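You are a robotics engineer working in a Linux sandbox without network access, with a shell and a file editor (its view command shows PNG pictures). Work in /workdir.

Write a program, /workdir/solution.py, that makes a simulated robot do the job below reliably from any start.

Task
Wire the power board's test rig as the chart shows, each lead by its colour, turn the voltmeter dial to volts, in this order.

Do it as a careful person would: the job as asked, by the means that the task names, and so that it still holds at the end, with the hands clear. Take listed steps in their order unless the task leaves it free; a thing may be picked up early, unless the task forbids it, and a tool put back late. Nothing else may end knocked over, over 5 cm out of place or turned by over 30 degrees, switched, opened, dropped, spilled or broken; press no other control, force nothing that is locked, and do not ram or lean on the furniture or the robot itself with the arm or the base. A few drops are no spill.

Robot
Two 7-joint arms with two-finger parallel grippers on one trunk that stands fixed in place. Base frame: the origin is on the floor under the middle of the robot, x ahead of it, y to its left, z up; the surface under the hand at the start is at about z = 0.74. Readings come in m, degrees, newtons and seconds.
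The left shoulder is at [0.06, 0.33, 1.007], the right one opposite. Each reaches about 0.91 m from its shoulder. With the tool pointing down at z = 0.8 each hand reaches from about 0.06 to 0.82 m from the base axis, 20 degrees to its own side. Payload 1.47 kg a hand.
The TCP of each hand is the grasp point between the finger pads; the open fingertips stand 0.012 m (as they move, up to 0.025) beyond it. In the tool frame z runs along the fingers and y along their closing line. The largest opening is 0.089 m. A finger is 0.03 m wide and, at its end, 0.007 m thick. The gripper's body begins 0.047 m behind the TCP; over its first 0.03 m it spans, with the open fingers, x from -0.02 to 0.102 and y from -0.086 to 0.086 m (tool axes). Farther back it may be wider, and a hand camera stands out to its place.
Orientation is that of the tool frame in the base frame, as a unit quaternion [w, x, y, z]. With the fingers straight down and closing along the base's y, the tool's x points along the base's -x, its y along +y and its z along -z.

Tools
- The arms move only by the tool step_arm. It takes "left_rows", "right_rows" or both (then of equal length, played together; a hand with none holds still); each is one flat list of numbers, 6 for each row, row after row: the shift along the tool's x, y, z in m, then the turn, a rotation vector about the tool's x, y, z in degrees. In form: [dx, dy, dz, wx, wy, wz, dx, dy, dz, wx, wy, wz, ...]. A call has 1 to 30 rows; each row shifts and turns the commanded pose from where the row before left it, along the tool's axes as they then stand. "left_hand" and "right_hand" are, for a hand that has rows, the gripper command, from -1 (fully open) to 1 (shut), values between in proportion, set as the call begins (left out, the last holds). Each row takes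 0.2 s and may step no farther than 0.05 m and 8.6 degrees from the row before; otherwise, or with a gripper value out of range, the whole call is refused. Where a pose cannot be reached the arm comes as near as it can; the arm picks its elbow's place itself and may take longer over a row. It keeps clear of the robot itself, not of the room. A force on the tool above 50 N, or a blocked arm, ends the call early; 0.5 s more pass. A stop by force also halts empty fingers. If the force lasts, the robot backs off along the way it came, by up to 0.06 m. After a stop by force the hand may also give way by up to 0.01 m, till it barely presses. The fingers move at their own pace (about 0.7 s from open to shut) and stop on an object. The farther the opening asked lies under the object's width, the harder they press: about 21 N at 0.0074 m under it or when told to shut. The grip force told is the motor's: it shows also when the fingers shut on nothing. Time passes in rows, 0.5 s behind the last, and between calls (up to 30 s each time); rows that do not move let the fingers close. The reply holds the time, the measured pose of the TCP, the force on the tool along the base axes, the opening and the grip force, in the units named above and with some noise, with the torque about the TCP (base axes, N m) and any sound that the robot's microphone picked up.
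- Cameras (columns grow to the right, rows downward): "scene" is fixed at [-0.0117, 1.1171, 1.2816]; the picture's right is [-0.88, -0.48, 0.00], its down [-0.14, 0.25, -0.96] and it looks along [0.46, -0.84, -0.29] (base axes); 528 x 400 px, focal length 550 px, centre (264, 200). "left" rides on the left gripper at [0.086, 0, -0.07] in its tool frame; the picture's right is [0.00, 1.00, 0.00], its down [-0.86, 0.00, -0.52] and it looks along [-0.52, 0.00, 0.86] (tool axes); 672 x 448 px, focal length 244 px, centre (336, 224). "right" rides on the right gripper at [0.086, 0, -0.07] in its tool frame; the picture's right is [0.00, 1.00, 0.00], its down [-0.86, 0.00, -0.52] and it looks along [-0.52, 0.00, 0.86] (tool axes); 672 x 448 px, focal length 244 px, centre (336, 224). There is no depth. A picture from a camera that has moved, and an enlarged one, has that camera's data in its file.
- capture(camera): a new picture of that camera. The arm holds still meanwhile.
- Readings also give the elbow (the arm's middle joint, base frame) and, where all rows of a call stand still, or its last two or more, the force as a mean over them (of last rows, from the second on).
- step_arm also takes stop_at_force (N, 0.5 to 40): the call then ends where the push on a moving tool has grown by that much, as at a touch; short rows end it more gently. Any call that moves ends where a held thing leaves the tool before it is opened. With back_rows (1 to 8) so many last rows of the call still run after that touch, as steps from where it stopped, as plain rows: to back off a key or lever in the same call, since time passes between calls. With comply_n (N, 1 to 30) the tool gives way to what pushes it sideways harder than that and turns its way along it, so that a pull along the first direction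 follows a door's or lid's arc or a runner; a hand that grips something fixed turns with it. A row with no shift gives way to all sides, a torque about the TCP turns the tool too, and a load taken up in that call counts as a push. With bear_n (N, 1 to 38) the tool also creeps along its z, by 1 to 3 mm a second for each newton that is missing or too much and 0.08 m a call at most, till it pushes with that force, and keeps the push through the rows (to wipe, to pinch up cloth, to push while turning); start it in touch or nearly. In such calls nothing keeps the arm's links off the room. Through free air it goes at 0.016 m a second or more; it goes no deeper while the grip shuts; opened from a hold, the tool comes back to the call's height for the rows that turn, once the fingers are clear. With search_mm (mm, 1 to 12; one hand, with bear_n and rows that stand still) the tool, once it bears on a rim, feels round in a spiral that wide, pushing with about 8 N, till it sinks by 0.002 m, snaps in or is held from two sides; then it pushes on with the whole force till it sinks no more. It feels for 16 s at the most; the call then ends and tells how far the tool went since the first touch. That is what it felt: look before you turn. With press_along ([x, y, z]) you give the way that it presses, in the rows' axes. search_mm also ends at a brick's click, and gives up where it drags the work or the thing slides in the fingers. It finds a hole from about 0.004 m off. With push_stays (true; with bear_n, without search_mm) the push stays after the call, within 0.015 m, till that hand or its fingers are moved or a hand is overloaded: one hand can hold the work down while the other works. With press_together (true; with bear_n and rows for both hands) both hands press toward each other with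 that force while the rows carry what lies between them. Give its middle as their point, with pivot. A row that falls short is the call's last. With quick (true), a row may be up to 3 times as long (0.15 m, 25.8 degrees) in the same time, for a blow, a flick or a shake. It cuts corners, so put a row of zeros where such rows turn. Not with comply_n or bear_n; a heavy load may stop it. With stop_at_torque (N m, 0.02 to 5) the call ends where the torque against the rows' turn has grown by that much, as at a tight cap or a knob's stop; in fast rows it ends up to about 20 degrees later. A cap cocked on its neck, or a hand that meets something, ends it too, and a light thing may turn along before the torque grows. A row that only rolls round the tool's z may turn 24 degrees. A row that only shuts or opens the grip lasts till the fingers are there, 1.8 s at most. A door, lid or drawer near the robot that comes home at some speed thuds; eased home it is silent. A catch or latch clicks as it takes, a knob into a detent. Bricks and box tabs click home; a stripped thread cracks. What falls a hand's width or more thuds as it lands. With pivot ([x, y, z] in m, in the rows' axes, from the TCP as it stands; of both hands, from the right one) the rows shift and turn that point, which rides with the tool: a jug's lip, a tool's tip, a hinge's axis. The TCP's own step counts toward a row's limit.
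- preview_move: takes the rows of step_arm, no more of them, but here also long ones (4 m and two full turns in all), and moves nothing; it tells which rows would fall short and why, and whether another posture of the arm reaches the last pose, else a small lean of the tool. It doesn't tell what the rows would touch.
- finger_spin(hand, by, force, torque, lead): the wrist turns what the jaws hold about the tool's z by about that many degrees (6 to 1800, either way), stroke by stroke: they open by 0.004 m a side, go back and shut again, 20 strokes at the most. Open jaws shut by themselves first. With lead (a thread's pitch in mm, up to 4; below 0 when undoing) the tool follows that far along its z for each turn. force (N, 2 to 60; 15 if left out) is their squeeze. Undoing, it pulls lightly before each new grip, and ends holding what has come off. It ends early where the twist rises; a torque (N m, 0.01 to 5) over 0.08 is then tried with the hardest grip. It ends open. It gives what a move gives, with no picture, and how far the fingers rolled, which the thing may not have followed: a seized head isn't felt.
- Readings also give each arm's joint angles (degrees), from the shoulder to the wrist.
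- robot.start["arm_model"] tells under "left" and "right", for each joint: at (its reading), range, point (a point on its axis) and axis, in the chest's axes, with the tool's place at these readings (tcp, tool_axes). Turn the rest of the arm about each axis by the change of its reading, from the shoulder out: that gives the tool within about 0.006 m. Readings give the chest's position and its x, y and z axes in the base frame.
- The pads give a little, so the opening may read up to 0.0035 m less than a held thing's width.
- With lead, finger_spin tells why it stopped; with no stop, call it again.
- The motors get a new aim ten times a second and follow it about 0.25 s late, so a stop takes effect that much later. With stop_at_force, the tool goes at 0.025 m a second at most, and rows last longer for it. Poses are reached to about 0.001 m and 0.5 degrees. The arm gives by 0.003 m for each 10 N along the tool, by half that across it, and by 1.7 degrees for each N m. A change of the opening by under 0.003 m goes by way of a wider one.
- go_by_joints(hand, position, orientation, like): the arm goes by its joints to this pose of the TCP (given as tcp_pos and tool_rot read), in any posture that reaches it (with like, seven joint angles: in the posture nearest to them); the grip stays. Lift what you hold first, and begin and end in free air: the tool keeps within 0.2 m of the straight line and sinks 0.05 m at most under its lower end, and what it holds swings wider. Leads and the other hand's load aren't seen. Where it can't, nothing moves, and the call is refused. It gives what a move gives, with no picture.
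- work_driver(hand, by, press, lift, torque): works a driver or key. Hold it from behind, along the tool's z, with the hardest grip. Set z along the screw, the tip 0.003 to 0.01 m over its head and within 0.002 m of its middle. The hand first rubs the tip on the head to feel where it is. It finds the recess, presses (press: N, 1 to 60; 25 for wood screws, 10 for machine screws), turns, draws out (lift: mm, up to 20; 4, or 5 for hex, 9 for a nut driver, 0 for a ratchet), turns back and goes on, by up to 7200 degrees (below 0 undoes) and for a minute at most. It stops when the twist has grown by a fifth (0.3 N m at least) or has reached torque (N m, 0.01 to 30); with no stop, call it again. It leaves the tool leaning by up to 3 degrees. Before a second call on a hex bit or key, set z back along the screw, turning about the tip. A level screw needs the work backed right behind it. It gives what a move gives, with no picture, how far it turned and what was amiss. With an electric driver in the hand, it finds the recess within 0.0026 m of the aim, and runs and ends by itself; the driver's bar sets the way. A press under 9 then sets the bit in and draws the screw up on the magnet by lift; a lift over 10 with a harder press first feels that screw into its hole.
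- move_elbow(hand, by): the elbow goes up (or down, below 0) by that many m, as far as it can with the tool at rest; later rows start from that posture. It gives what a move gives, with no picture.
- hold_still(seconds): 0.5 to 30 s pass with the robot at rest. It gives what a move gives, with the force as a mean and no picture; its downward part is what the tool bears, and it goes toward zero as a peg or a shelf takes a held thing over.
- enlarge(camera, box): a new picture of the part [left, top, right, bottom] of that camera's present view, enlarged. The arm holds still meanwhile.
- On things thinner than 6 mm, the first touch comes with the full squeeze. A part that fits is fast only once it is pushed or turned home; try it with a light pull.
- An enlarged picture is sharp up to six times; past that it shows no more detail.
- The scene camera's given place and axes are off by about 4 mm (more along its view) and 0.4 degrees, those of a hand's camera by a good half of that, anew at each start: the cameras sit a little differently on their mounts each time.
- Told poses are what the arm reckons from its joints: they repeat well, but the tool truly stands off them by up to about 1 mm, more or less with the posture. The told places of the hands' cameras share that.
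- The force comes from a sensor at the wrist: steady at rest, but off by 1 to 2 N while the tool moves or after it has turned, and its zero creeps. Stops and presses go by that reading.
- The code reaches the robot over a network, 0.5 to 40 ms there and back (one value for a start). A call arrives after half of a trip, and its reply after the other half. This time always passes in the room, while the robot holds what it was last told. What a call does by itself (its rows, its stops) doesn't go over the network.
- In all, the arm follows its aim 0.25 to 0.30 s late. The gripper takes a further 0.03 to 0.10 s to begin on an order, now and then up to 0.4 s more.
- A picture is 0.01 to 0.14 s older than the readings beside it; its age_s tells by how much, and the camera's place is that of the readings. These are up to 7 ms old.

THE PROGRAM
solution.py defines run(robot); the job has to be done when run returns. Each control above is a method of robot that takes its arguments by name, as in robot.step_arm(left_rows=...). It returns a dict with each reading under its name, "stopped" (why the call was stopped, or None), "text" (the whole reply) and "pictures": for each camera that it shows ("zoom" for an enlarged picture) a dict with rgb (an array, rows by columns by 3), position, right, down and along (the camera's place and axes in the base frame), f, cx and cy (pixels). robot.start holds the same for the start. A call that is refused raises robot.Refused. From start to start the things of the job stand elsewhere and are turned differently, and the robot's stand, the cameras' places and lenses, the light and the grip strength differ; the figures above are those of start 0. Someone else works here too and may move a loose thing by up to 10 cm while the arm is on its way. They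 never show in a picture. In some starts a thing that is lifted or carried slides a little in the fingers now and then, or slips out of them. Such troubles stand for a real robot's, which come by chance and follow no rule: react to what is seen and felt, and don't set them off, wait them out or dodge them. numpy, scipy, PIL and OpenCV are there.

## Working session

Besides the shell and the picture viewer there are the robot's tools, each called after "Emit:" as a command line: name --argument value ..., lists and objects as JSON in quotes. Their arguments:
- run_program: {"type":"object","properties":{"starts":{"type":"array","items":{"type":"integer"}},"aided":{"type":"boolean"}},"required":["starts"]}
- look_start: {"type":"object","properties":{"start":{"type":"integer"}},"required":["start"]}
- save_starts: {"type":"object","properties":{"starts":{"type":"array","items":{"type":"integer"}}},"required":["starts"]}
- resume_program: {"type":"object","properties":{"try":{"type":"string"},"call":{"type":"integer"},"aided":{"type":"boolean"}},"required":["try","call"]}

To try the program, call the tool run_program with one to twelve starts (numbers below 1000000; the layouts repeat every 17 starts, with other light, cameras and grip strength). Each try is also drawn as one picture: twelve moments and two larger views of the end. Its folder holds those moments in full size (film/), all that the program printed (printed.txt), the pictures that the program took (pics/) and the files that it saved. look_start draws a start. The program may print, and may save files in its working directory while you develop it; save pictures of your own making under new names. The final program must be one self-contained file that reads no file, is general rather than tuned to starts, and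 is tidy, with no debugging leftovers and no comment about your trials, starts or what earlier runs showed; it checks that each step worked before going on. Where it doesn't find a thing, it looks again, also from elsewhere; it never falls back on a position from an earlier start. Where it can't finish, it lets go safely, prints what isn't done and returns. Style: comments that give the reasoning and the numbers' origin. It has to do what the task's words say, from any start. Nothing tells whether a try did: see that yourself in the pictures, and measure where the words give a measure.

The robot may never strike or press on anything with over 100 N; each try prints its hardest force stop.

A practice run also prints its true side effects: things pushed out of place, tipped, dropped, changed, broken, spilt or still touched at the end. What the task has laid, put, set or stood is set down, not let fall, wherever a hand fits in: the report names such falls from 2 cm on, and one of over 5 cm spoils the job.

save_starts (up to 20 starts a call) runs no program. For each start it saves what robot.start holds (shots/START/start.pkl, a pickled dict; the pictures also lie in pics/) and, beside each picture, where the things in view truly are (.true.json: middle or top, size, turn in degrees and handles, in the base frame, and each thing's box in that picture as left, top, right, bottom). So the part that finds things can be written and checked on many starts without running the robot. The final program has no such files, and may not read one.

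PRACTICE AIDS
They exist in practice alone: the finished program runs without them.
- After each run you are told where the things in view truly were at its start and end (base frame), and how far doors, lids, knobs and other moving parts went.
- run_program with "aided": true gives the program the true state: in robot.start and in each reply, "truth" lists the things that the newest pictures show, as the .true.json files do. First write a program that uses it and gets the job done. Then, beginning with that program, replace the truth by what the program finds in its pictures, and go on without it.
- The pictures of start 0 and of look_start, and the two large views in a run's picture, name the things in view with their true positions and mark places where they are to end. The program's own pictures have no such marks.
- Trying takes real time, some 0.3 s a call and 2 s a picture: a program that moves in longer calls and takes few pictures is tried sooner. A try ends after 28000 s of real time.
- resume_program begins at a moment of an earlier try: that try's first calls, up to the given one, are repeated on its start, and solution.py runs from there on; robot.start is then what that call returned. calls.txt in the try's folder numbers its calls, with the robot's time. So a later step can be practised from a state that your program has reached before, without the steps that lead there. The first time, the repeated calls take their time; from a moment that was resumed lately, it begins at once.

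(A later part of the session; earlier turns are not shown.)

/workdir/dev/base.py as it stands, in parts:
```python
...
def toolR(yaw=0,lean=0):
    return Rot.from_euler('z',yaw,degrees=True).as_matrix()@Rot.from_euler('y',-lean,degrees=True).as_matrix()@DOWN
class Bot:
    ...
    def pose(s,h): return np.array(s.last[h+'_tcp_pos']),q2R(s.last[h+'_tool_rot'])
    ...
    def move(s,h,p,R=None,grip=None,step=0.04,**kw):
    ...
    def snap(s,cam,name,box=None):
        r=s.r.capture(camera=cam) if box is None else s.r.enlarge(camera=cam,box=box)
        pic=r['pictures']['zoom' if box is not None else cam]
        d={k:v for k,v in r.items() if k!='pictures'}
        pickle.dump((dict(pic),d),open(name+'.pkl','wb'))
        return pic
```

Emit:
run_program --starts '[0]' --aided true

```text
start 0: the program ran to its end; ended at 27 s after 28 calls; force stops 0; side effects: none; picture: runs/002_start0/film.png
truly, at the start (base frame, m): red test lead middle [0.413, 0.193, 0.743]; red test plug middle [0.544, 0.2, 0.746], turned 81.0 degrees; red test plug middle [0.535, 0.145, 0.746], turned 81.0 degrees; yellow test lead middle [0.39, 0.316, 0.743]; yellow test plug middle [0.52, 0.319, 0.746], turned 79.0 degrees; yellow test plug middle [0.509, 0.264, 0.746], turned 79.0 degrees; blue test lead middle [0.37, -0.143, 0.743]; blue test plug middle [0.499, -0.117, 0.746], turned 93.0 degrees; blue test plug middle [0.496, -0.173, 0.746], turned 90.0 degrees; green test lead middle [0.331, -0.107, 0.744]; green test plug middle [0.432, -0.024, 0.746], turned 124.0 degrees; green test plug middle [0.434, -0.038, 0.746], turned 128.0 degrees; black test lead middle [0.404, -0.258, 0.743]; black test plug middle [0.527, -0.302, 0.746], turned 58.0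 degrees; black test plug middle [0.498, -0.35, 0.746], turned 58.0 degrees; voltmeter dial middle [0.635, -0.285, 0.848], turned to 0.0 degrees (shut 0.0, open 120.0)
truly, at the end (base frame, m): red test lead middle [0.413, 0.193, 0.743]; red test plug middle [0.544, 0.2, 0.746], turned 81.0 degrees; red test plug middle [0.535, 0.145, 0.746], turned 81.0 degrees; yellow test lead middle [0.39, 0.316, 0.743]; yellow test plug middle [0.52, 0.319, 0.746], turned 79.0 degrees; yellow test plug middle [0.509, 0.264, 0.746], turned 79.0 degrees; blue test lead middle [0.37, -0.143, 0.743]; blue test plug middle [0.499, -0.117, 0.746], turned 93.0 degrees; blue test plug middle [0.496, -0.173, 0.746], turned 90.0 degrees; green test lead middle [0.331, -0.107, 0.744]; green test plug middle [0.432, -0.024, 0.746], turned 124.0 degrees; green test plug middle [0.434, -0.038, 0.746], turned 128.0 degrees; black test lead middle [0.404, -0.258, 0.743]; black test plug middle [0.527, -0.302, 0.746], turned 58.0 degrees; black test plug middle [0.498, -0.35, 0.746], turned 58.0 degrees; voltmeter dial middle [0.635, -0.285, 0.848], turned to 0.0 degrees (shut 0.0, open 120.0)
truly, parts that move: voltmeter dial turns from 0 (shut) to 120 (open) degrees: 0 at the start, 0 to 0 on the way, 0 at the end
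.1] open 0.0887 0.0 stop None t 7.8 [] 1.24
move left [0.54  0.145 0.82 ] -> [0.5408, 0.1444, 0.8195] F [-0.1, 0.1, 0.0] open 0.0887 0.0 stop None t 10.5 [] 1.88
move left [0.45 0.3  1.1 ] -> [0.45, 0.2996, 1.1007] F [0.1, 0.0, -0.1] open 0.0887 0.1 stop None t 13.2 [] 1.64
move right [ 0.5  -0.29  0.87] -> [0.4997, -0.2903, 0.87] F [0.5, 0.0, 0.3] open 0.0887 0.0 stop None t 15.3 [] 1.83
move right [ 0.5  -0.29  0.95] -> [0.4994, -0.2898, 0.9502] F [-0.2, 0.1, -0.1] open 0.0887 0.1 stop None t 16.5 [] 0.73
move right [ 0.635 -0.285  0.95 ] -> [0.6349, -0.2846, 0.9495] F [0.0, 0.1, 0.1] open 0.0887 0.1 stop None t 17.9 [] 0.9
move right [ 0.45 -0.29  0.95] -> [0.4498, -0.2901, 0.9497] F [0.1, 0.1, 0.4] open 0.0887 0.0 stop None t 19.5 [] 1.02
move right [ 0.4498 -0.2901  0.9497] -> [0.4499, -0.2898, 0.9495] F [0.1, 0.1, -0.3] open 0.0218 0.1 stop None t 20.9 [] 1.14
move right [ 0.4499 -0.2898  0.9495] -> [0.4499, -0.2898, 0.9495] F [0.1, 0.1, -0.4] open 0.0449 0.0 stop None t 21.8 [] 0.59
move right [ 0.4499 -0.2898  0.9495] -> [0.4499, -0.2898, 0.9495] F [-0.1, 0.1, -0.3] open 0.0218 0.1 stop None t 23.0 [] 0.79
move right [ 0.4499 -0.2898  0.9495] -> [0.4499, -0.2898, 0.9495] F [0.0, 0.2, -0.3] open 0.0177 0.0 stop None t 23.7 [] 0.53
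move right [ 0.4499 -0.2898  0.9495] -> [0.4499, -0.2898, 0.9495] F [0.0, 0.2, -0.4] open 0.0136 0.1 stop None t 24.6 [] 0.71
move right [ 0.4499 -0.2898  0.9495] -> [0.4499, -0.2898, 0.9495] F [0.1, 0.3, -0.3] open 0.0095 0.0 stop None t 25.6 [] 0.84
move right [ 0.4499 -0.2898  0.9495] -> [0.4499, -0.2898, 0.9495] F [0.0, 0.2, -0.3] open 0.0 17.3 stop None t 26.5 [] 0.68
time: 26.5
left_tcp_pos: [0.45, 0.299, 1.1007]
left_tool_rot: [-0.001, 0.001, 1.0, 0.002]
left_contact_force: [0.1, -0.1, -0.1]
left_mean force: [-0.06, -0.12, 0.05]
left_wrist_torque: [0.02, 0.02, 0.0]
left_opening: 0.0887
left_gripper_force: 0.0
left_joint angles: [23.9, -17.2, -15.9, 111.8, -4.9, 84.9, -170.9]
left_elbow: [0.031, 0.3589, 1.302]
right_tcp_pos: [0.4499, -0.2898, 0.9495]
right_tool_rot: [0.002, 0.001, 1.0, -0.003]
right_contact_force: [0.0, 0.2, -0.3]
right_mean force: [0.01, 0.18, -0.35]
right_wrist_torque: [-0.02, 0.0, 0.0]
right_opening: 0.0
right_gripper_force: 17.3
right_joint angles: [76.3, -32.6, -62.0, 132.7, -31.4, 67.3, -148.1]
right_elbow: [0.0731, -0.474, 1.2671]
right joints allow a turn about the tool's z of: [350.0, -50.0]
chest position: [0.0002, 0.0, 1.007]
chest axes: [[1.0, 0.0, 0.0], [0.0, 1.0, 0.0], [0.0, 0.0, 1.0]]
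```

```bash
cd /workdir; ls runs/002_start0 runs/002_start0/*/; cat runs/002_start0/calls.txt | cut -c1-200 | head -12; head -c 2500 runs/002_start0/printed.txt; ls
```

```text
runs/002_start0:
a0.pkl
a1.pkl
a2.pkl
a3.pkl
az0.pkl
az1.pkl
az2.pkl
az3.pkl
calls.txt
d0.pkl
film
film.png
p0.pkl
pics
printed.txt
pz0.pkl
solution.py

runs/002_start0/film/:
00_0s.png
01_0s.png
02_6s.png
03_6s.png
04_13s.png
05_13s.png
06_20s.png
07_20s.png
08_25s.png
09_25s.png
10_27s.png
11_27s.png

runs/002_start0/pics/:
000_left.json
000_left.png
000_right.json
000_right.png
000_scene.json
000_scene.png
003_left.json
003_left.png
004_zoom.json
004_zoom.png
007_left.json
007_left.png
008_zoom.json
008_zoom.png
010_left.json
010_left.png
011_zoom.json
011_zoom.png
013_left.json
013_left.png
014_zoom.json
014_zoom.png
018_right.json
018_right.png
019_zoom.json
019_zoom.png
022_right.json
022_right.png
1 2.0 s step_arm
2 4.4 s step_arm
3 4.4 s capture
4 4.5 s enlarge
5 6.0 s step_arm
6 6.0 s capture
7 6.1 s enlarge
8 7.8 s step_arm
9 7.8 s capture
10 7.8 s enlarge
11 10.5 s step_arm
12 10.6 s capture
move right [ 0.35 -0.45  1.1 ] -> [0.3501, -0.4502, 1.1003] F [0.0, 0.8, 0.2] open 0.0887 0.1 stop None t 2.0 [] 1.58
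time: 2.0
left_tcp_pos: [0.374, 0.1154, 1.144]
left_tool_rot: [0.0, 0.0, 1.0, 0.0]
left_contact_force: [-0.3, -0.1, 0.2]
left_wrist_torque: [0.02, -0.05, 0.0]
left_opening: 0.0887
left_gripper_force: 0.0
left_joint angles: [52.1, -17.6, -14.0, 105.1, -4.2, 92.0, -141.4]
left_elbow: [0.0451, 0.3688, 1.302]
right_tcp_pos: [0.3501, -0.4502, 1.1003]
right_tool_rot: [0.0, 0.0, 1.0, 0.002]
right_contact_force: [0.0, 0.8, 0.2]
right_wrist_torque: [-0.09, -0.01, -0.01]
right_opening: 0.0887
right_gripper_force: 0.1
right_joint angles: [51.6, -53.4, -42.0, 120.9, -33.0, 101.8, -164.3]
right_elbow: [-0.0439, -0.5179, 1.2131]
right joints allow a turn about the tool's z of: [360.0, -60.0]
chest position: [0.0002, 0.0002, 1.007]
chest axes: [[1.0, -0.0001, 0.0], [0.0001, 1.0, -0.0002], [0.0, 0.0002, 1.0]]
move left [0.5  0.25 0.87] -> [0.5001, 0.2504, 0.8706] F [-0.3, 0.4, 0.2] open 0.0887 0.0 stop None t 4.4 [] 1.91
move left [0.5  0.09 0.87] -> [0.5011, 0.089, 0.87] F [-0.3, 0.2, 0.0] open 0.0887 0.2 stop None t 6.0 [] 1.09
move left [ 0.5  -0.09  0.87] -> [0.4992, -0.09, 0.87] F [-0.3, 0.2, -0.1] open 0.0887 0.0 stop None t 7.8 [] 1.24
move left [0.54  0.145 0.82 ] -> [0.5408, 0.1444, 0.8195] F [-0.1, 0.1, 0.0] open 0.0887 0.0 stop None t 10.5 [] 1.88
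move left [0.45 0.3  1.1 ] -> [0.45, 0.2996, 1.1007] F [0.1, 0.0, -0.1] open 0.0887 0.1 stop None t 13.2 [] 1.64
move right [ 0.5  -0.29  0.87] -> [0.4997, -0.2903, 0.87] F [0.5, 0.0, 0.3] open 0.0887 0.0 stop None t 15.3 [] 1.83
move right [ 0.5  -0.29  0.95] -> [0.4994, -0.2898, 0.9502] F [-0.2, 0.1, -0.1] open 0.0887 0.1 stop None t 16.5 [] 0.73
move right [ 0.635 -0.285  0.95 ] -> [0.6349, -0.2846, 0.9495] F [0.0, 0.1, 0.1] open 0.0887 0.1 stop None t 17.9 [] 0.9
move right [ 0.45 -0.29  0.95] -> [0.4498, -0.2901, 0.9497] F [0.1, 0.1, 0.4] open 0.0887 0.0 stop None t 19.5 [] 1.02
move right [ 0.4498 -0.2901  0.9497] -> [0.4499, -0.2898, 0.9495] F [0.1, 0.1, -0.3] open 0.0218 0.1 stop None t 20.9 [] 1.14
move right [ 0.4499 -0.2898  0.9495] -> [0.4499, -0.2898, 0.9495] F [0.1, 0.1, -0.4] open 0.0449 0.0 stop None t 21.8 [] 0.59
move right [ 0.4499 -0.2898  0.9495] -> [0.4499, -0.2898, 0.9495] F [-0.1, 0.1, -0.3] open 0.0218 0.1 stop None t 23.0 [] 0.79
move right [ 0.4499 -0.2898  0.9495] -> [0.4499, -0.2898, 0.9495] F [0.0, 0.2, -0.3] open 0.0177 0.0 stop None t 23.7 [] 0.53
move right [ 0.4499 -0.dev
pics
runs
shots
solution.py
start0
```

```bash
cd /workdir; cat > dev/mont.py <<'E'
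import sys,pickle
from PIL import Image, ImageDraw
import numpy as np
# usage: mont.py out ncols scale flip files...
out,nc,sc,flip=sys.argv[1],int(sys.argv[2]),float(sys.argv[3]),int(sys.argv[4])
ims=[]
for f in sys.argv[5:]:
    im=Image.fromarray(pickle.load(open(f,'rb'))[0]['rgb']) if f.endswith('pkl') else Image.open(f).convert('RGB')
    if flip: im=im.rotate(180)
    im=im.resize((int(im.width*sc),int(im.height*sc)),Image.LANCZOS)
    ImageDraw.Draw(im).text((3,3),f.split('/')[-1],fill=(255,0,255))
    ims.append(im)
w=max(i.width for i in ims);h=max(i.height for i in ims)
M=Image.new('RGB',(w*nc,h*((len(ims)+nc-1)//nc)))
for k,im in enumerate(ims): M.paste(im,((k%nc)*w,(k//nc)*h))
M.save(out); print(M.size,[i.size for i in ims][:3])
E
R=runs/002_start0; python dev/mont.py pics/v.png 3 1 1 $R/a0.pkl $R/a1.pkl $R/a2.pkl $R/a3.pkl $R/p0.pkl $R/d0.pkl;  python dev/mont.py pics/v2.png 2 1 1 $R/az0.pkl $R/az2.pkl $R/az3.pkl $R/pz0.pkl; cat $R/pics/004_zoom.json $R/pics/003_left.json
```

```text
(2016, 896) [(672, 448), (672, 448), (672, 448)]
(1344, 896) [(672, 448), (672, 448), (672, 448)]
{"position": [0.3953, 0.2507, 0.9076], "right": [0.0048, 1.0, -0.0006], "down": [0.6286, -0.0025, 0.7777], "along": [0.7777, -0.0041, -0.6286], "f": 733.4, "cx": 336.0, "cy": 312.5, "age_s": 0.033}{"position": [0.3953, 0.2508, 0.9076], "right": [0.0044, 1.0, -0.001], "down": [0.6289, -0.0019, 0.7775], "along": [0.7775, -0.004, -0.629], "f": 244.5, "cx": 336.0, "cy": 224.0, "age_s": 0.046}
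```

View /workdir/pics/v.png

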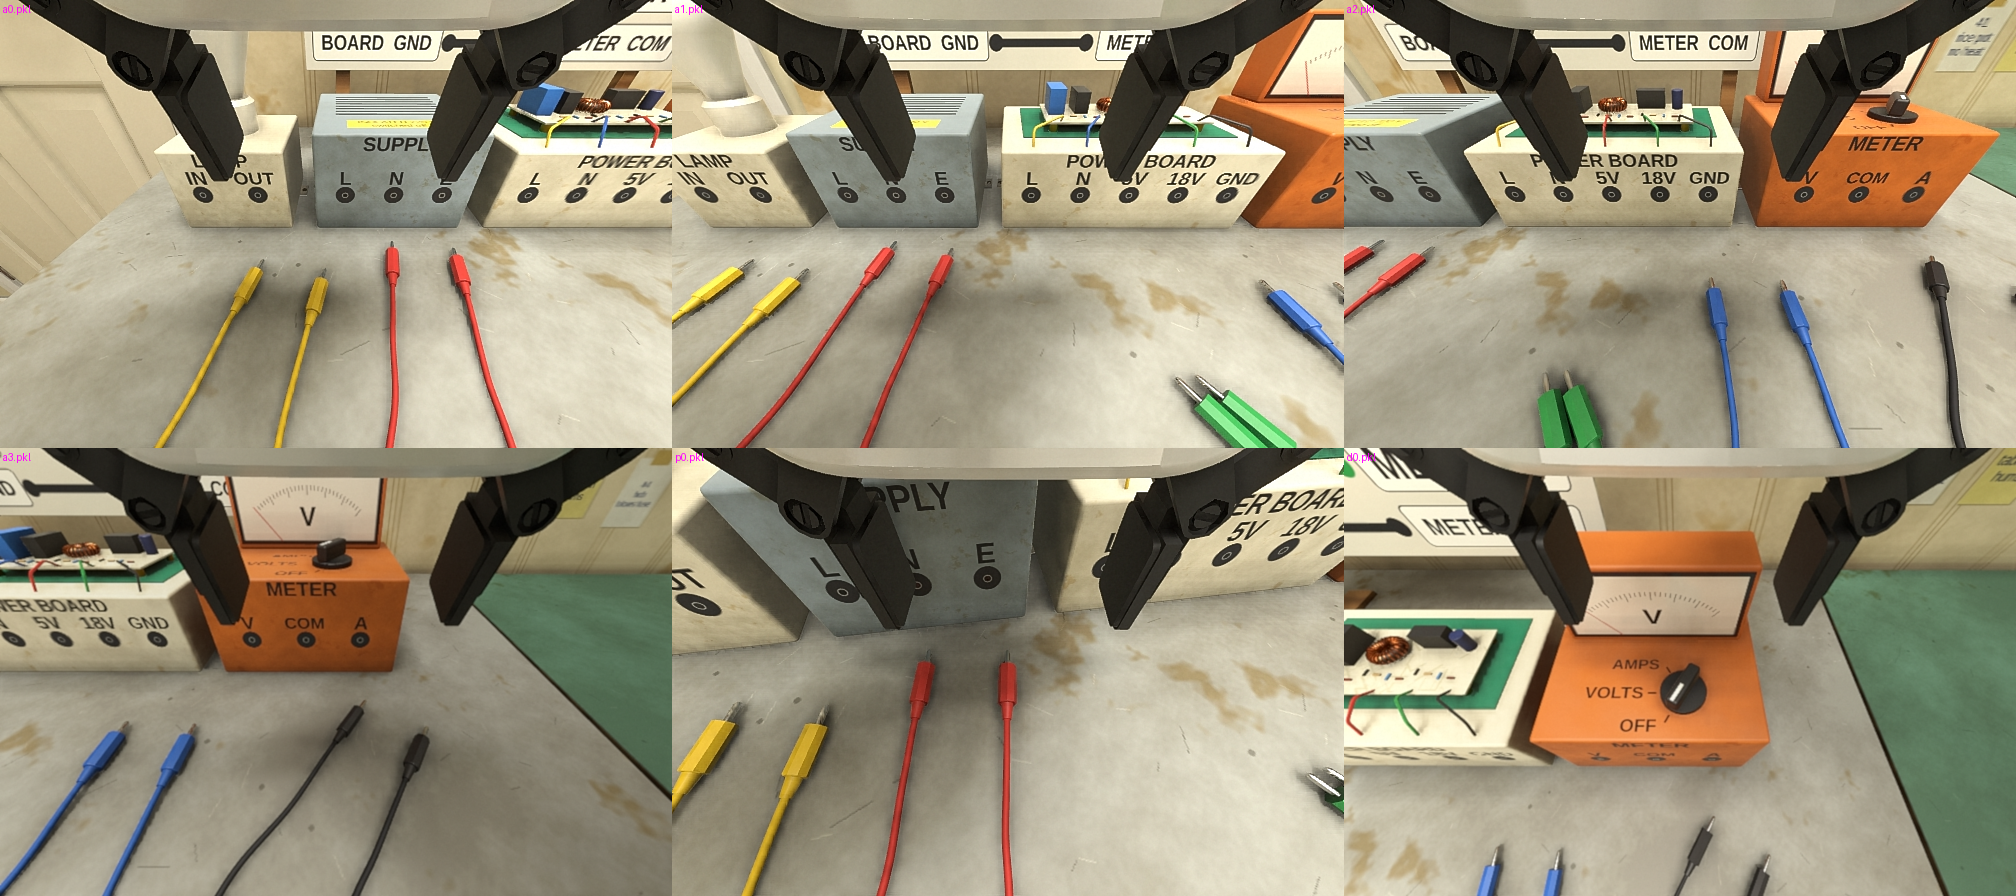

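View /workdir/pics/v2.png

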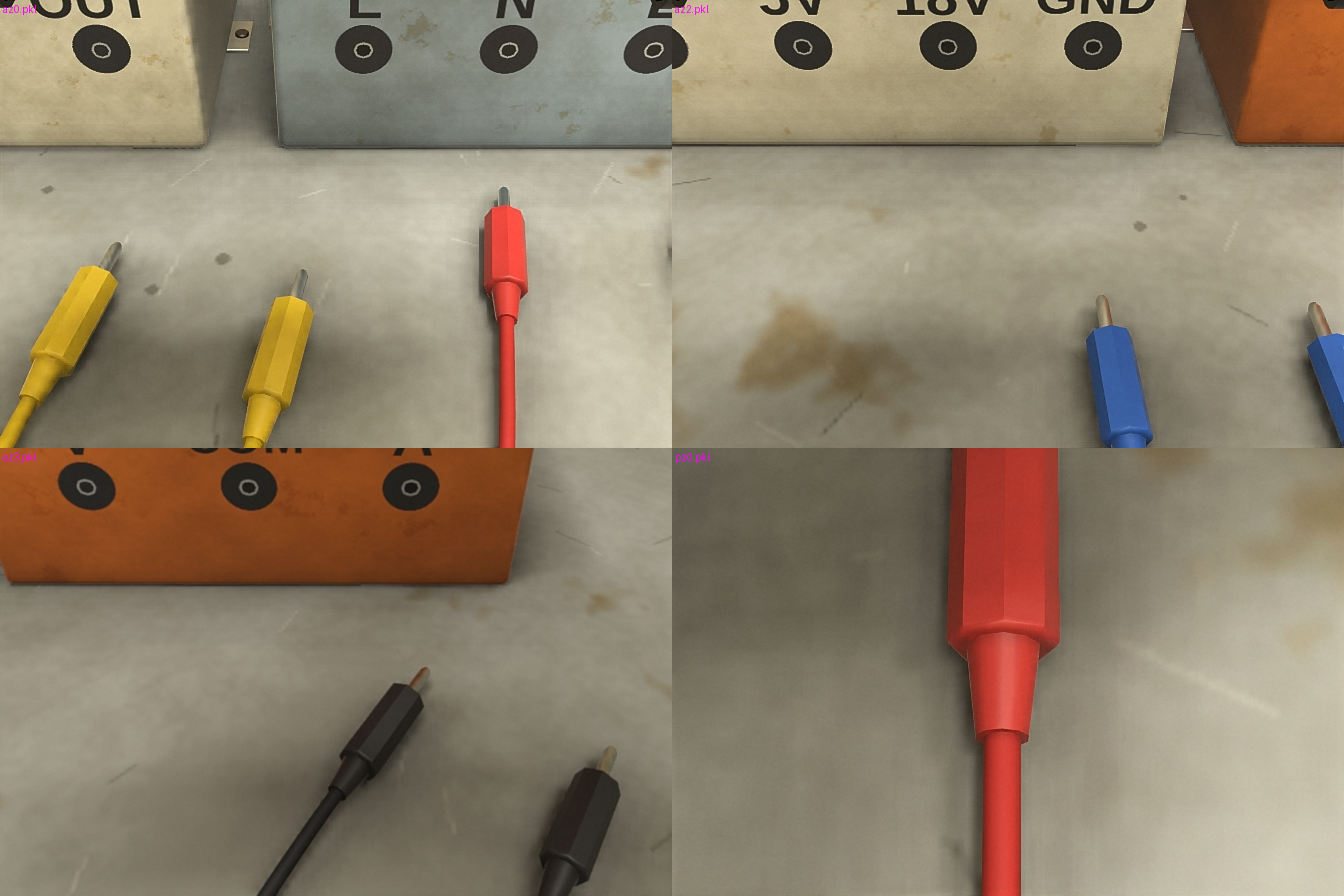

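```bash
cd /workdir; cat > dev/geo.py <<'E'
import numpy as np, cv2, pickle
def load(f): return pickle.load(open(f,'rb'))
def proj(p,X):
    d=np.asarray(X,float)-np.array(p['position']); z=d@np.array(p['along'])
    return np.stack([p['cx']+p['f']*(d@np.array(p['right']))/z,p['cy']+p['f']*(d@np.array(p['down']))/z],-1)
def ray(p,uv):
    uv=np.asarray(uv,float)
    d=np.array(p['along'])+((uv[...,0]-p['cx'])/p['f'])[...,None]*np.array(p['right'])+((uv[...,1]-p['cy'])/p['f'])[...,None]*np.array(p['down'])
    return d/np.linalg.norm(d,axis=-1,keepdims=True)
def rect(p,O,U,V,w,h,res,off=0.5):
    a,b=np.meshgrid(np.arange(w)*res,np.arange(h)*res)
    X=np.array(O)+a[...,None]*np.array(U,float)+b[...,None]*np.array(V,float)
    uv=(proj(p,X)-off).astype(np.float32)
    return cv2.remap(p['rgb'],uv[...,0],uv[...,1],cv2.INTER_CUBIC)
def tri(ps,uvs):
    A=np.zeros((3,3));b=np.zeros(3)
    for p,uv in zip(ps,uvs):
        d=ray(p,uv);M=np.eye(3)-np.outer(d,d);A+=M;b+=M@np.array(p['position'])
    X=np.linalg.solve(A,b)
    return X,[np.round(proj(p,X)-uv,1) for p,uv in zip(ps,uvs)]
E
python - <<'E'
import sys; sys.path.insert(0,'dev')
from geo import *
from PIL import Image
R='runs/002_start0/'
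P={n:load(R+n+'.pkl')[0] for n in ['a0','a1','a2','a3','p0','d0','az0','az2','az3','pz0']}
fl=lambda u,v:np.array([672-u,448-v])
print(tri([P['a0'],P['a1']],[fl(345.5,195),fl(845.5-672,195)]))
print(tri([P['a0'],P['a1']],[fl(533.5,195),fl(1031.5-672,195)]))
print(tri([P['a2'],P['a1']],[fl(1708.5-1344,195),fl(1226.5-672,195)]))
X=tri([P['a0'],P['a1']],[fl(533.5,195),fl(1031.5-672,195)])[0]
ims=[rect(P[n],[X[0],0.36,0.86],[0,-1,0],[0,0,-1],1500,260,0.0005) for n in ['a0','a1','a2','a3']]
Image.fromarray(np.vstack(ims)).save('pics/v.png')
E
```

```text
(array([0.59098003, 0.24090271, 0.78421433]), [array([ 0. , -0.1]), array([-0. ,  0.1])])
(array([0.58700932, 0.06737914, 0.78658412]), [array([0., 0.]), array([ 0. , -0.1])])
(array([ 0.59281443, -0.11715931,  0.78242086]), [array([0. , 0.6]), array([ 0.1, -0.6])])
```

View /workdir/pics/v.png

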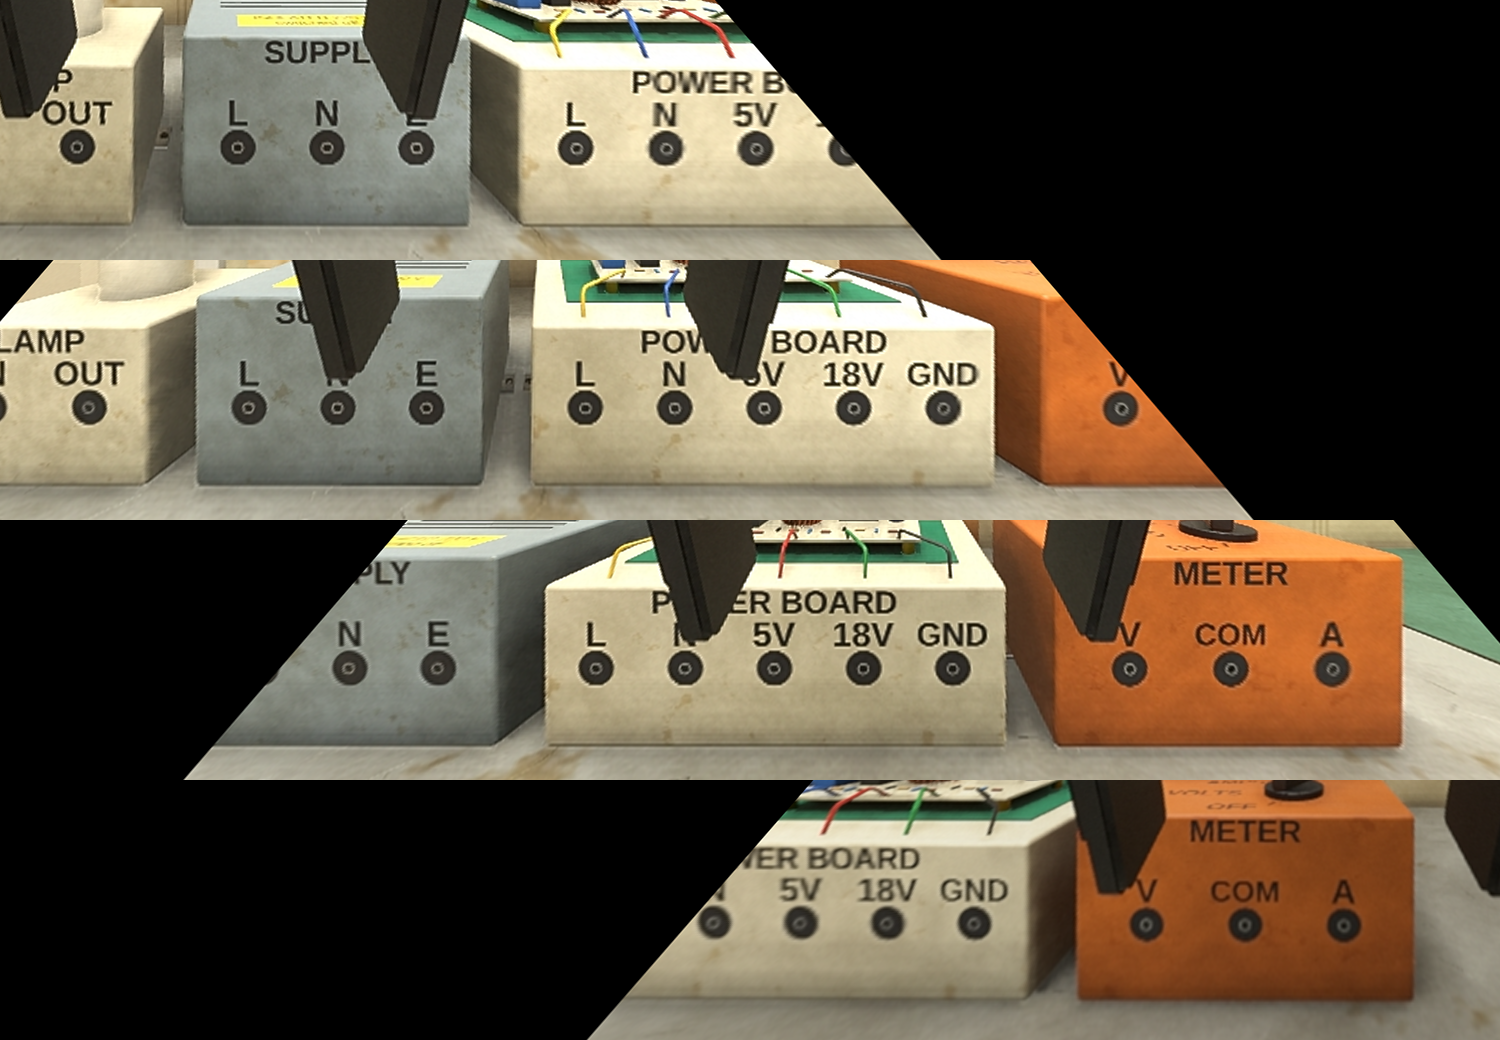

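```bash
cd /workdir; cat > dev/t1.py <<'E'
import sys; sys.path.insert(0,'dev')
from geo import *
from PIL import Image
R='runs/002_start0/'
P={n:load(R+n+'.pkl')[0] for n in ['a0','a1','a2','a3','p0','d0','az0','az2','az3','pz0']}
obs=[]
for n in ['a0','a1','a2','a3','p0','az0','az2','az3']:
    p=P[n]; x0=0.6
    im=rect(p,[x0,0.45,0.81],[0,-1,0],[0,0,-1],1800,120,0.0005)
    g=im.astype(np.float32).max(2)
    yy,xx=np.mgrid[-22:23,-22:23]; r=np.hypot(xx,yy)
    T=np.clip(r-18+0.5,0,1).astype(np.float32)
    m=cv2.matchTemplate(g,T,cv2.TM_CCOEFF_NORMED)
    mx=cv2.dilate(m,np.ones((21,21)))
    for v,u in zip(*np.nonzero((m==mx)&(m>0.75))):
        if 0<u<m.shape[1]-1 and 0<v<m.shape[0]-1:
            du=0.5*(m[v,u-1]-m[v,u+1])/(m[v,u-1]+m[v,u+1]-2*m[v,u]); dv=0.5*(m[v-1,u]-m[v+1,u])/(m[v-1,u]+m[v+1,u]-2*m[v,u])
            X=np.array([x0,0.45-(u+du+22)*0.0005,0.81-(v+dv+22)*0.0005])
            obs.append((X[1],n,X,proj(p,X),m[v,u]))
obs.sort(key=lambda o:-o[0])
grp=[]
for o in obs:
    if grp and abs(grp[-1][0][0]-o[0])<0.015: grp[-1].append(o)
    else: grp.append([o])
for g in grp:
    print([(o[1],np.round(o[2][1:],4).tolist()) for o in g])
    if len(set(o[1][-1]+o[1][0] for o in g))>1:
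        X,r=tri([P[o[1]] for o in g],[o[3] for o in g]); print('     ',np.round(X,4),[x.tolist() for x in r])
E
python dev/t1.py
```

```text
[('a1', [0.3843, 0.7785]), ('a0', [0.3799, 0.7789])]
      [0.5948 0.3767 0.7819] [[-0.0, 0.2], [-0.0, -0.2]]
[('p0', [0.3312, 0.7774]), ('a1', [0.331, 0.7785]), ('a0', [0.3263, 0.7788]), ('az0', [0.3263, 0.7786])]
      [0.5943 0.3242 0.7821] [[0.1, 0.4], [0.1, 0.0], [-0.1, -0.2], [0.1, -0.2]]
[('a1', [0.2456, 0.7783]), ('a0', [0.2406, 0.7784]), ('az0', [0.2406, 0.7782])]
      [0.5939 0.2409 0.7821] [[-0.0, 0.0], [-0.0, -0.1], [0.2, 0.1]]
[('a2', [0.2038, 0.7781]), ('a1', [0.1982, 0.7782]), ('a0', [0.1931, 0.7783]), ('az0', [0.1929, 0.7781])]
      [0.5937 0.1948 0.7821] [[0.0, 0.1], [-0.1, -0.0], [-0.0, -0.1], [0.3, 0.1]]
[('a2', [0.1566, 0.7781]), ('a1', [0.1509, 0.7782]), ('p0', [0.1489, 0.7775]), ('a0', [0.1454, 0.7781])]
      [0.5936 0.149  0.7822] [[0.1, 0.1], [0.1, 0.0], [-0.5, -0.3], [0.3, 0.1]]
[('a2', [0.0724, 0.7781]), ('a1', [0.0662, 0.7782]), ('a0', [0.0603, 0.778])]
      [0.593  0.0669 0.7825] [[0.0, 0.0], [-0.1, -0.1], [0.1, 0.1]]
[('a2', [0.0247, 0.7781]), ('a1', [0.0184, 0.7782]), ('a0', [0.0121, 0.7778])]
      [0.5928 0.0208 0.7826] [[0.1, -0.0], [-0.1, -0.1], [0.1, 0.2]]
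[('a2', [-0.0228, 0.7781]), ('az2', [-0.0228, 0.7782]), ('a3', [-0.0234, 0.7809]), ('a1', [-0.0293, 0.7781]), ('p0', [-0.0341, 0.7777]), ('a0', [-0.0359, 0.7777])]
      [ 0.5944 -0.026   0.7821] [[-1.4, 0.5], [-3.9, 1.2], [3.3, -2.0], [-0.0, 0.4], [0.8, -0.0], [1.4, 0.8]]
[('a3', [-0.0697, 0.7806]), ('a2', [-0.0703, 0.778]), ('az2', [-0.0704, 0.7781]), ('a1', [-0.0771, 0.7781]), ('p0', [-0.0827, 0.7776])]
      [ 0.5947 -0.072   0.782 ] [[2.4, -1.7], [-1.2, 0.6], [-3.5, 1.5], [0.5, 0.5], [1.8, 0.1]]
[('a3', [-0.1161, 0.7805]), ('a2', [-0.118, 0.778]), ('az2', [-0.118, 0.7781]), ('a1', [-0.1249, 0.778])]
      [ 0.5953 -0.1181  0.7816] [[1.1, -1.6], [-0.9, 0.6], [-2.5, 1.4], [1.6, 0.5]]
[('a3', [-0.208, 0.7798]), ('az3', [-0.208, 0.7795]), ('a2', [-0.2123, 0.7777]), ('a1', [-0.2197, 0.7777])]
      [ 0.5946 -0.2097  0.7821] [[0.1, -1.0], [0.6, -2.2], [-1.0, 0.9], [1.0, 0.9]]
[('a3', [-0.2606, 0.7796]), ('az3', [-0.2607, 0.7793]), ('a2', [-0.2664, 0.7776])]
      [ 0.5947 -0.2614  0.7822] [[-0.1, -0.7], [0.1, -1.3], [-0.1, 1.1]]
[('a3', [-0.3133, 0.7794]), ('az3', [-0.3135, 0.7791]), ('a2', [-0.3205, 0.7775])]
      [ 0.5935 -0.3127  0.7827] [[-0.1, -0.7], [0.2, -1.2], [-0.1, 1.0]]
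```

```bash
cd /workdir; cat > dev/t2.py <<'E'
import sys; sys.path.insert(0,'dev')
from geo import *
from PIL import Image
R='runs/002_start0/'
P={n:load(R+n+'.pkl')[0] for n in ['a0','a1','a2','a3','p0','d0','az0','az2','az3','pz0']}
ims=[]
for n,c,yaw in [('p0',[0.535,0.145,0.746],-9),('pz0',[0.535,0.145,0.746],-9),('az0',[0.509,0.264,0.746],-11),('a1',[0.432,-0.024,0.746],34)]:
    a=np.array([np.cos(np.radians(yaw)),np.sin(np.radians(yaw)),0]); s=np.array([a[1],-a[0],0])
    im=rect(P[n],np.array(c)-0.07*a-0.02*s,a,s,1100,400,0.0001).copy()
    for k in range(0,1100,100): cv2.line(im,(k,0),(k,30),(255,0,255),1); cv2.putText(im,str(k//10-70),(k,45),0,0.5,(255,0,255))
    cv2.line(im,(0,200),(1100,200),(255,255,255),1)
    ims.append(im)
Image.fromarray(np.vstack([np.hstack(ims[:2]),np.hstack(ims[2:])])).resize((1650,600)).save('pics/v.png')
im=rect(P['d0'],[0.72,-0.17,0.84],[0,-1,0],[-1,0,0],900,700,0.0002).copy()
cv2.drawMarker(im,(int((0.285-0.17)/0.0002),int((0.72-0.635)/0.0002)),(0,255,0))
Image.fromarray(im).save('pics/v2.png')
E
python dev/t2.py
```

```text
(no output)
```

View /workdir/pics/v.png

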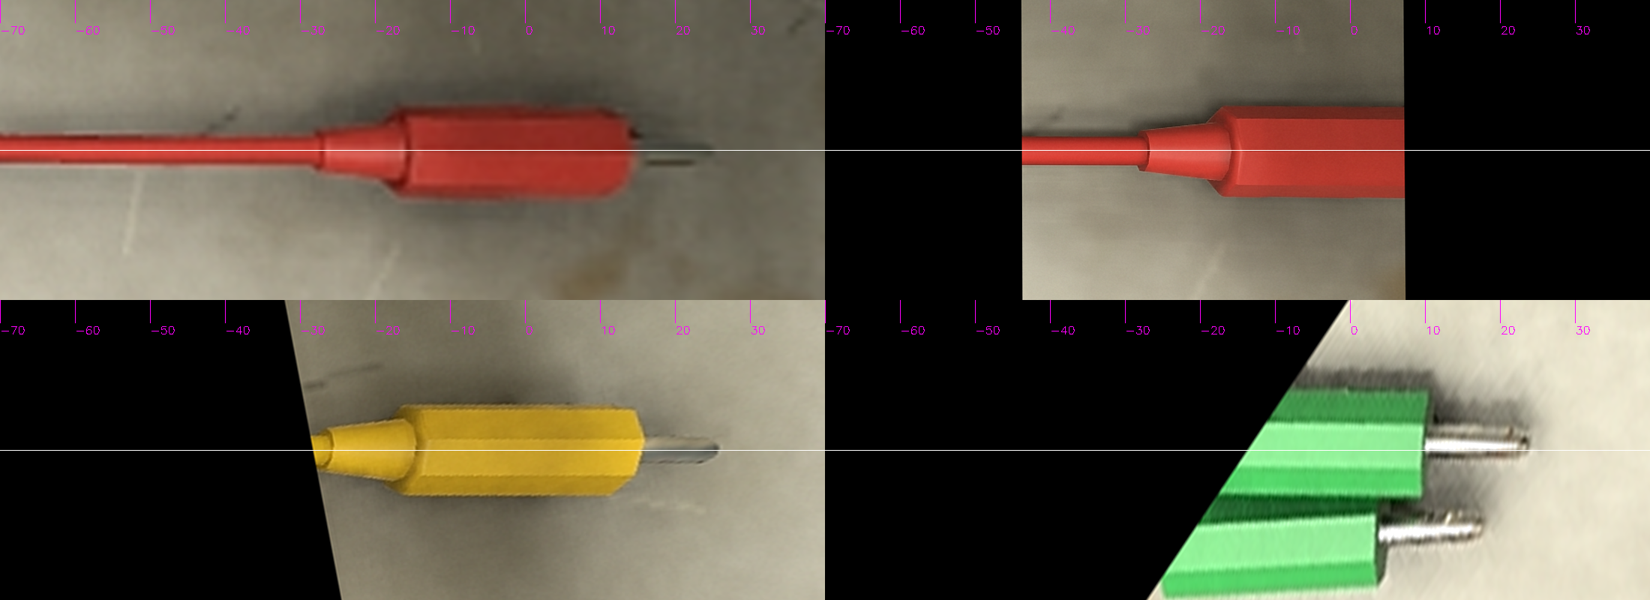

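View /workdir/pics/v2.png

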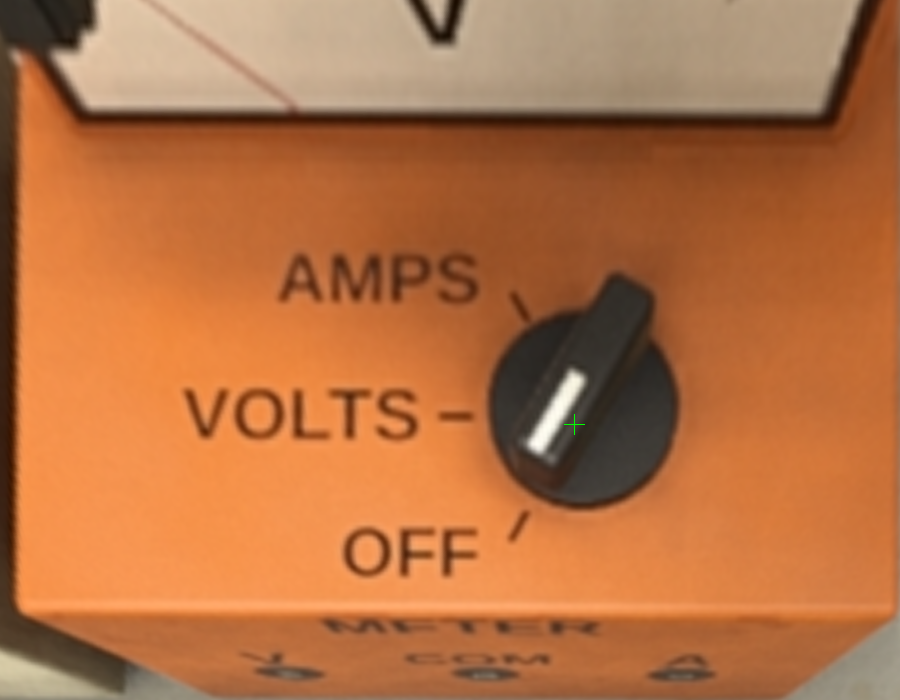

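```bash
cd /workdir; cat dev/base.py > solution.py; cat >> solution.py <<'E'
def G(w): return 1-2*w/0.0887
def run(robot):
    b=Bot(robot)
    b.move('right',[0.35,-0.45,1.1])
    b.move('left',[0.50,0.05,0.80],toolR(0,0))
    for w in [0.0,0.012,0.022,0.034]:
        b.move('left',[0.50,0.05,0.775],toolR(0,0),grip=G(w))
        b.move('left',[0.50,0.05,0.755],toolR(0,0),step=0.001,stop_at_force=3)
        b.move('left',b.pose('left')[0])
    b.move('left',[0.50,0.05,0.82],toolR(0,0))
    def plug(c,yaw,sy,name):
        a=np.array([np.cos(np.radians(yaw)),np.sin(np.radians(yaw)),0])
        g=np.array(c)-0.009*a
        b.move('left',[g[0],g[1],0.82],toolR(yaw),grip=G(0.032))
        b.move('left',[g[0],g[1],0.7665],toolR(yaw))
        b.move('left',[g[0],g[1],0.7665],toolR(yaw))
        b.snap('left',name+'0')
        b.move('left',[g[0],g[1],0.7665],toolR(yaw),grip=1)
        b.snap('left',name+'1',[280,200,392,275])
        b.move('left',[g[0],g[1],0.8025],toolR(yaw))
        b.move('left',[0.545,sy,0.8025],toolR(0))
        b.move('left',[0.555,sy,0.8025],toolR(0))
        b.snap('left',name+'2')
        b.snap('left',name+'3',[280,230,392,305])
        for k in range(11):
            b.move('left',[0.557+0.002*k,sy,0.8025],toolR(0),stop_at_force=20)
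            if k==2: b.snap('left',name+'4',[280,230,392,305])
            if b.last['stopped']: break
        print(b.last['text'])
        b.snap('left',name+'5',[280,230,392,305])
        b.move('left',b.pose('left')[0],grip=G(0.026))
        b.move('left',b.pose('left')[0]+[0,0,0.06])
        b.snap('left',name+'6')
        print([t for t in b.r.capture(camera='left')['truth'] if 'red' in t['name']] if 1 else '')
    plug([0.544,0.2,0.746],-9,0.3767,'r')
    b.move('left',[0.45,0.2,0.95],toolR(0),grip=-1)
    b.snap('left','over')
E
```

```text
(no output)
```

Emit:
run_program --starts '[0]' --aided true

```text
start 0: the program ran to its end; ended at 44 s after 43 calls; force stops 1, the hardest at 50 N; side effects: none; picture: runs/003_start0/film.png
truly, at the start (base frame, m): red test lead middle [0.413, 0.193, 0.743]; red test plug middle [0.544, 0.2, 0.746], turned 81.0 degrees; red test plug middle [0.535, 0.145, 0.746], turned 81.0 degrees; yellow test lead middle [0.39, 0.316, 0.743]; yellow test plug middle [0.52, 0.319, 0.746], turned 79.0 degrees; yellow test plug middle [0.509, 0.264, 0.746], turned 79.0 degrees; blue test lead middle [0.37, -0.143, 0.743]; blue test plug middle [0.499, -0.117, 0.746], turned 93.0 degrees; blue test plug middle [0.496, -0.173, 0.746], turned 90.0 degrees; green test lead middle [0.331, -0.107, 0.744]; green test plug middle [0.432, -0.024, 0.746], turned 124.0 degrees; green test plug middle [0.434, -0.038, 0.746], turned 128.0 degrees; black test lead middle [0.404, -0.258, 0.743]; black test plug middle [0.527, -0.302, 0.746], turned 58.0 degrees; black test plug middle [0.498, -0.35, 0.746], turned 58.0 degrees; voltmeter dial middle [0.635, -0.285, 0.848], turned to 0.0 degrees (shut 0.0, open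 120.0)
truly, at the end (base frame, m): red test lead middle [0.449, 0.29, 0.752]; red test plug middle [0.581, 0.376, 0.782], turned 90.0 degrees; red test plug middle [0.535, 0.145, 0.746], turned 51.0 degrees; yellow test lead middle [0.39, 0.316, 0.743]; yellow test plug middle [0.52, 0.319, 0.746], turned 79.0 degrees; yellow test plug middle [0.509, 0.264, 0.746], turned 79.0 degrees; blue test lead middle [0.37, -0.143, 0.743]; blue test plug middle [0.499, -0.117, 0.746], turned 93.0 degrees; blue test plug middle [0.496, -0.173, 0.746], turned 90.0 degrees; green test lead middle [0.331, -0.107, 0.744]; green test plug middle [0.432, -0.024, 0.746], turned 124.0 degrees; green test plug middle [0.434, -0.038, 0.746], turned 128.0 degrees; black test lead middle [0.404, -0.258, 0.743]; black test plug middle [0.527, -0.302, 0.746], turned 58.0 degrees; black test plug middle [0.498, -0.35, 0.746], turned 58.0 degrees; voltmeter dial middle [0.635, -0.285, 0.848], turned to 0.0 degrees (shut 0.0, open 120.0)
truly, parts that move: voltmeter dial turns from 0 (shut) to 120 (open) degrees: 0 at the start, 0 to 0 on the way, 0 at the end
ne t 36.9 [] 1.24
move left [0.567  0.3767 0.8025] -> [0.567, 0.3763, 0.8026] F [-3.7, -3.2, 1.8] open 0.0119 20.8 stop None t 37.7 [] 1.35
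move left [0.569  0.3767 0.8025] -> [0.5684, 0.3764, 0.802] F [-1.9, -4.1, -0.6] open 0.0119 21.4 stop None t 38.4 [] 1.5
move left [0.571  0.3767 0.8025] -> [0.5693, 0.3766, 0.802] F [-4.6, -5.7, 0.3] open 0.0119 21.0 stop None t 39.2 [] 1.88
move left [0.573  0.3767 0.8025] -> [0.5717, 0.3768, 0.8019] F [0.1, -3.0, 0.0] open 0.0119 20.7 stop stopped in row 1 (left hand): the force on the tool passed its limit at 50 N (the readings are from after the stop); the commanded pose is now the measured one t 40.3 [] 2.8
time: 40.3
left_tcp_pos: [0.5717, 0.3768, 0.8019]
left_tool_rot: [0.016, 0.002, 1.0, -0.008]
left_contact_force: [0.1, -3.0, 0.0]
left_wrist_torque: [-0.05, 0.06, -0.08]
left_opening: 0.0119
left_gripper_force: 20.7
left_joint angles: [-30.9, 23.1, 26.2, 119.5, -14.3, 38.6, -175.8]
left_elbow: [0.208, 0.392, 1.2582]
right_tcp_pos: [0.3503, -0.4502, 1.1001]
right_tool_rot: [0.0, 0.0, 1.0, 0.0]
right_contact_force: [0.0, 0.1, -0.2]
right_wrist_torque: [0.0, 0.01, 0.0]
right_opening: 0.0887
right_gripper_force: 0.0
right_joint angles: [51.5, -53.3, -41.9, 120.9, -33.1, 101.8, -164.2]
right_elbow: [-0.044, -0.5171, 1.213]
left joints allow a turn about the tool's z of: [30.0, -360.0]
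chest position: [0.0002, 0.0, 1.007]
chest axes: [[1.0, 0.0001, -0.0001], [-0.0001, 1.0, 0.0], [0.0001, 0.0, 1.0]]
heard: snap
stops so far: 1, the hardest at 50 N
stopped in row 1 (left hand): the force on the tool passed its limit at 50 N (the readings are from after the stop); the commanded pose is now the measured one
move left [0.5717 0.3768 0.8019] -> [0.5716, 0.3769, 0.8019] F [0.0, -0.3, -0.1] open 0.0255 0.2 stop None t 41.7 [] 1.76
move left [0.5716 0.3769 0.8619] -> [0.5713, 0.3758, 0.861] F [-0.1, 0.2, -0.2] open 0.0255 0.1 stop None t 42.6 [] 0.76
[{'name': 'red test lead', 'centre': [0.449, 0.29, 0.752], 'corners': [[0.38, 0.278, 0.746], [0.517, 0.16, 0.746], [0.557, 0.377, 0.782], [0.39, 0.331, 0.746]], 'top_z': 0.782}, {'name': 'red test plug', 'centre': [0.581, 0.376, 0.782], 'size': [0.012, 0.012, 0.052], 'yaw': 90.0, 'tilt': 90, 'foot_top_z': [0.775, 0.788]}, {'name': 'red test plug', 'centre': [0.535, 0.145, 0.746], 'size': [0.012, 0.012, 0.052], 'yaw': 51.0, 'tilt': 90, 'foot_top_z': [0.74, 0.752]}]
move left [0.45 0.2  0.95] -> [0.4505, 0.1989, 0.9499] F [0.1, -0.5, 0.0] open 0.0884 0.1 stop None t 44.4 [] 1.35
```

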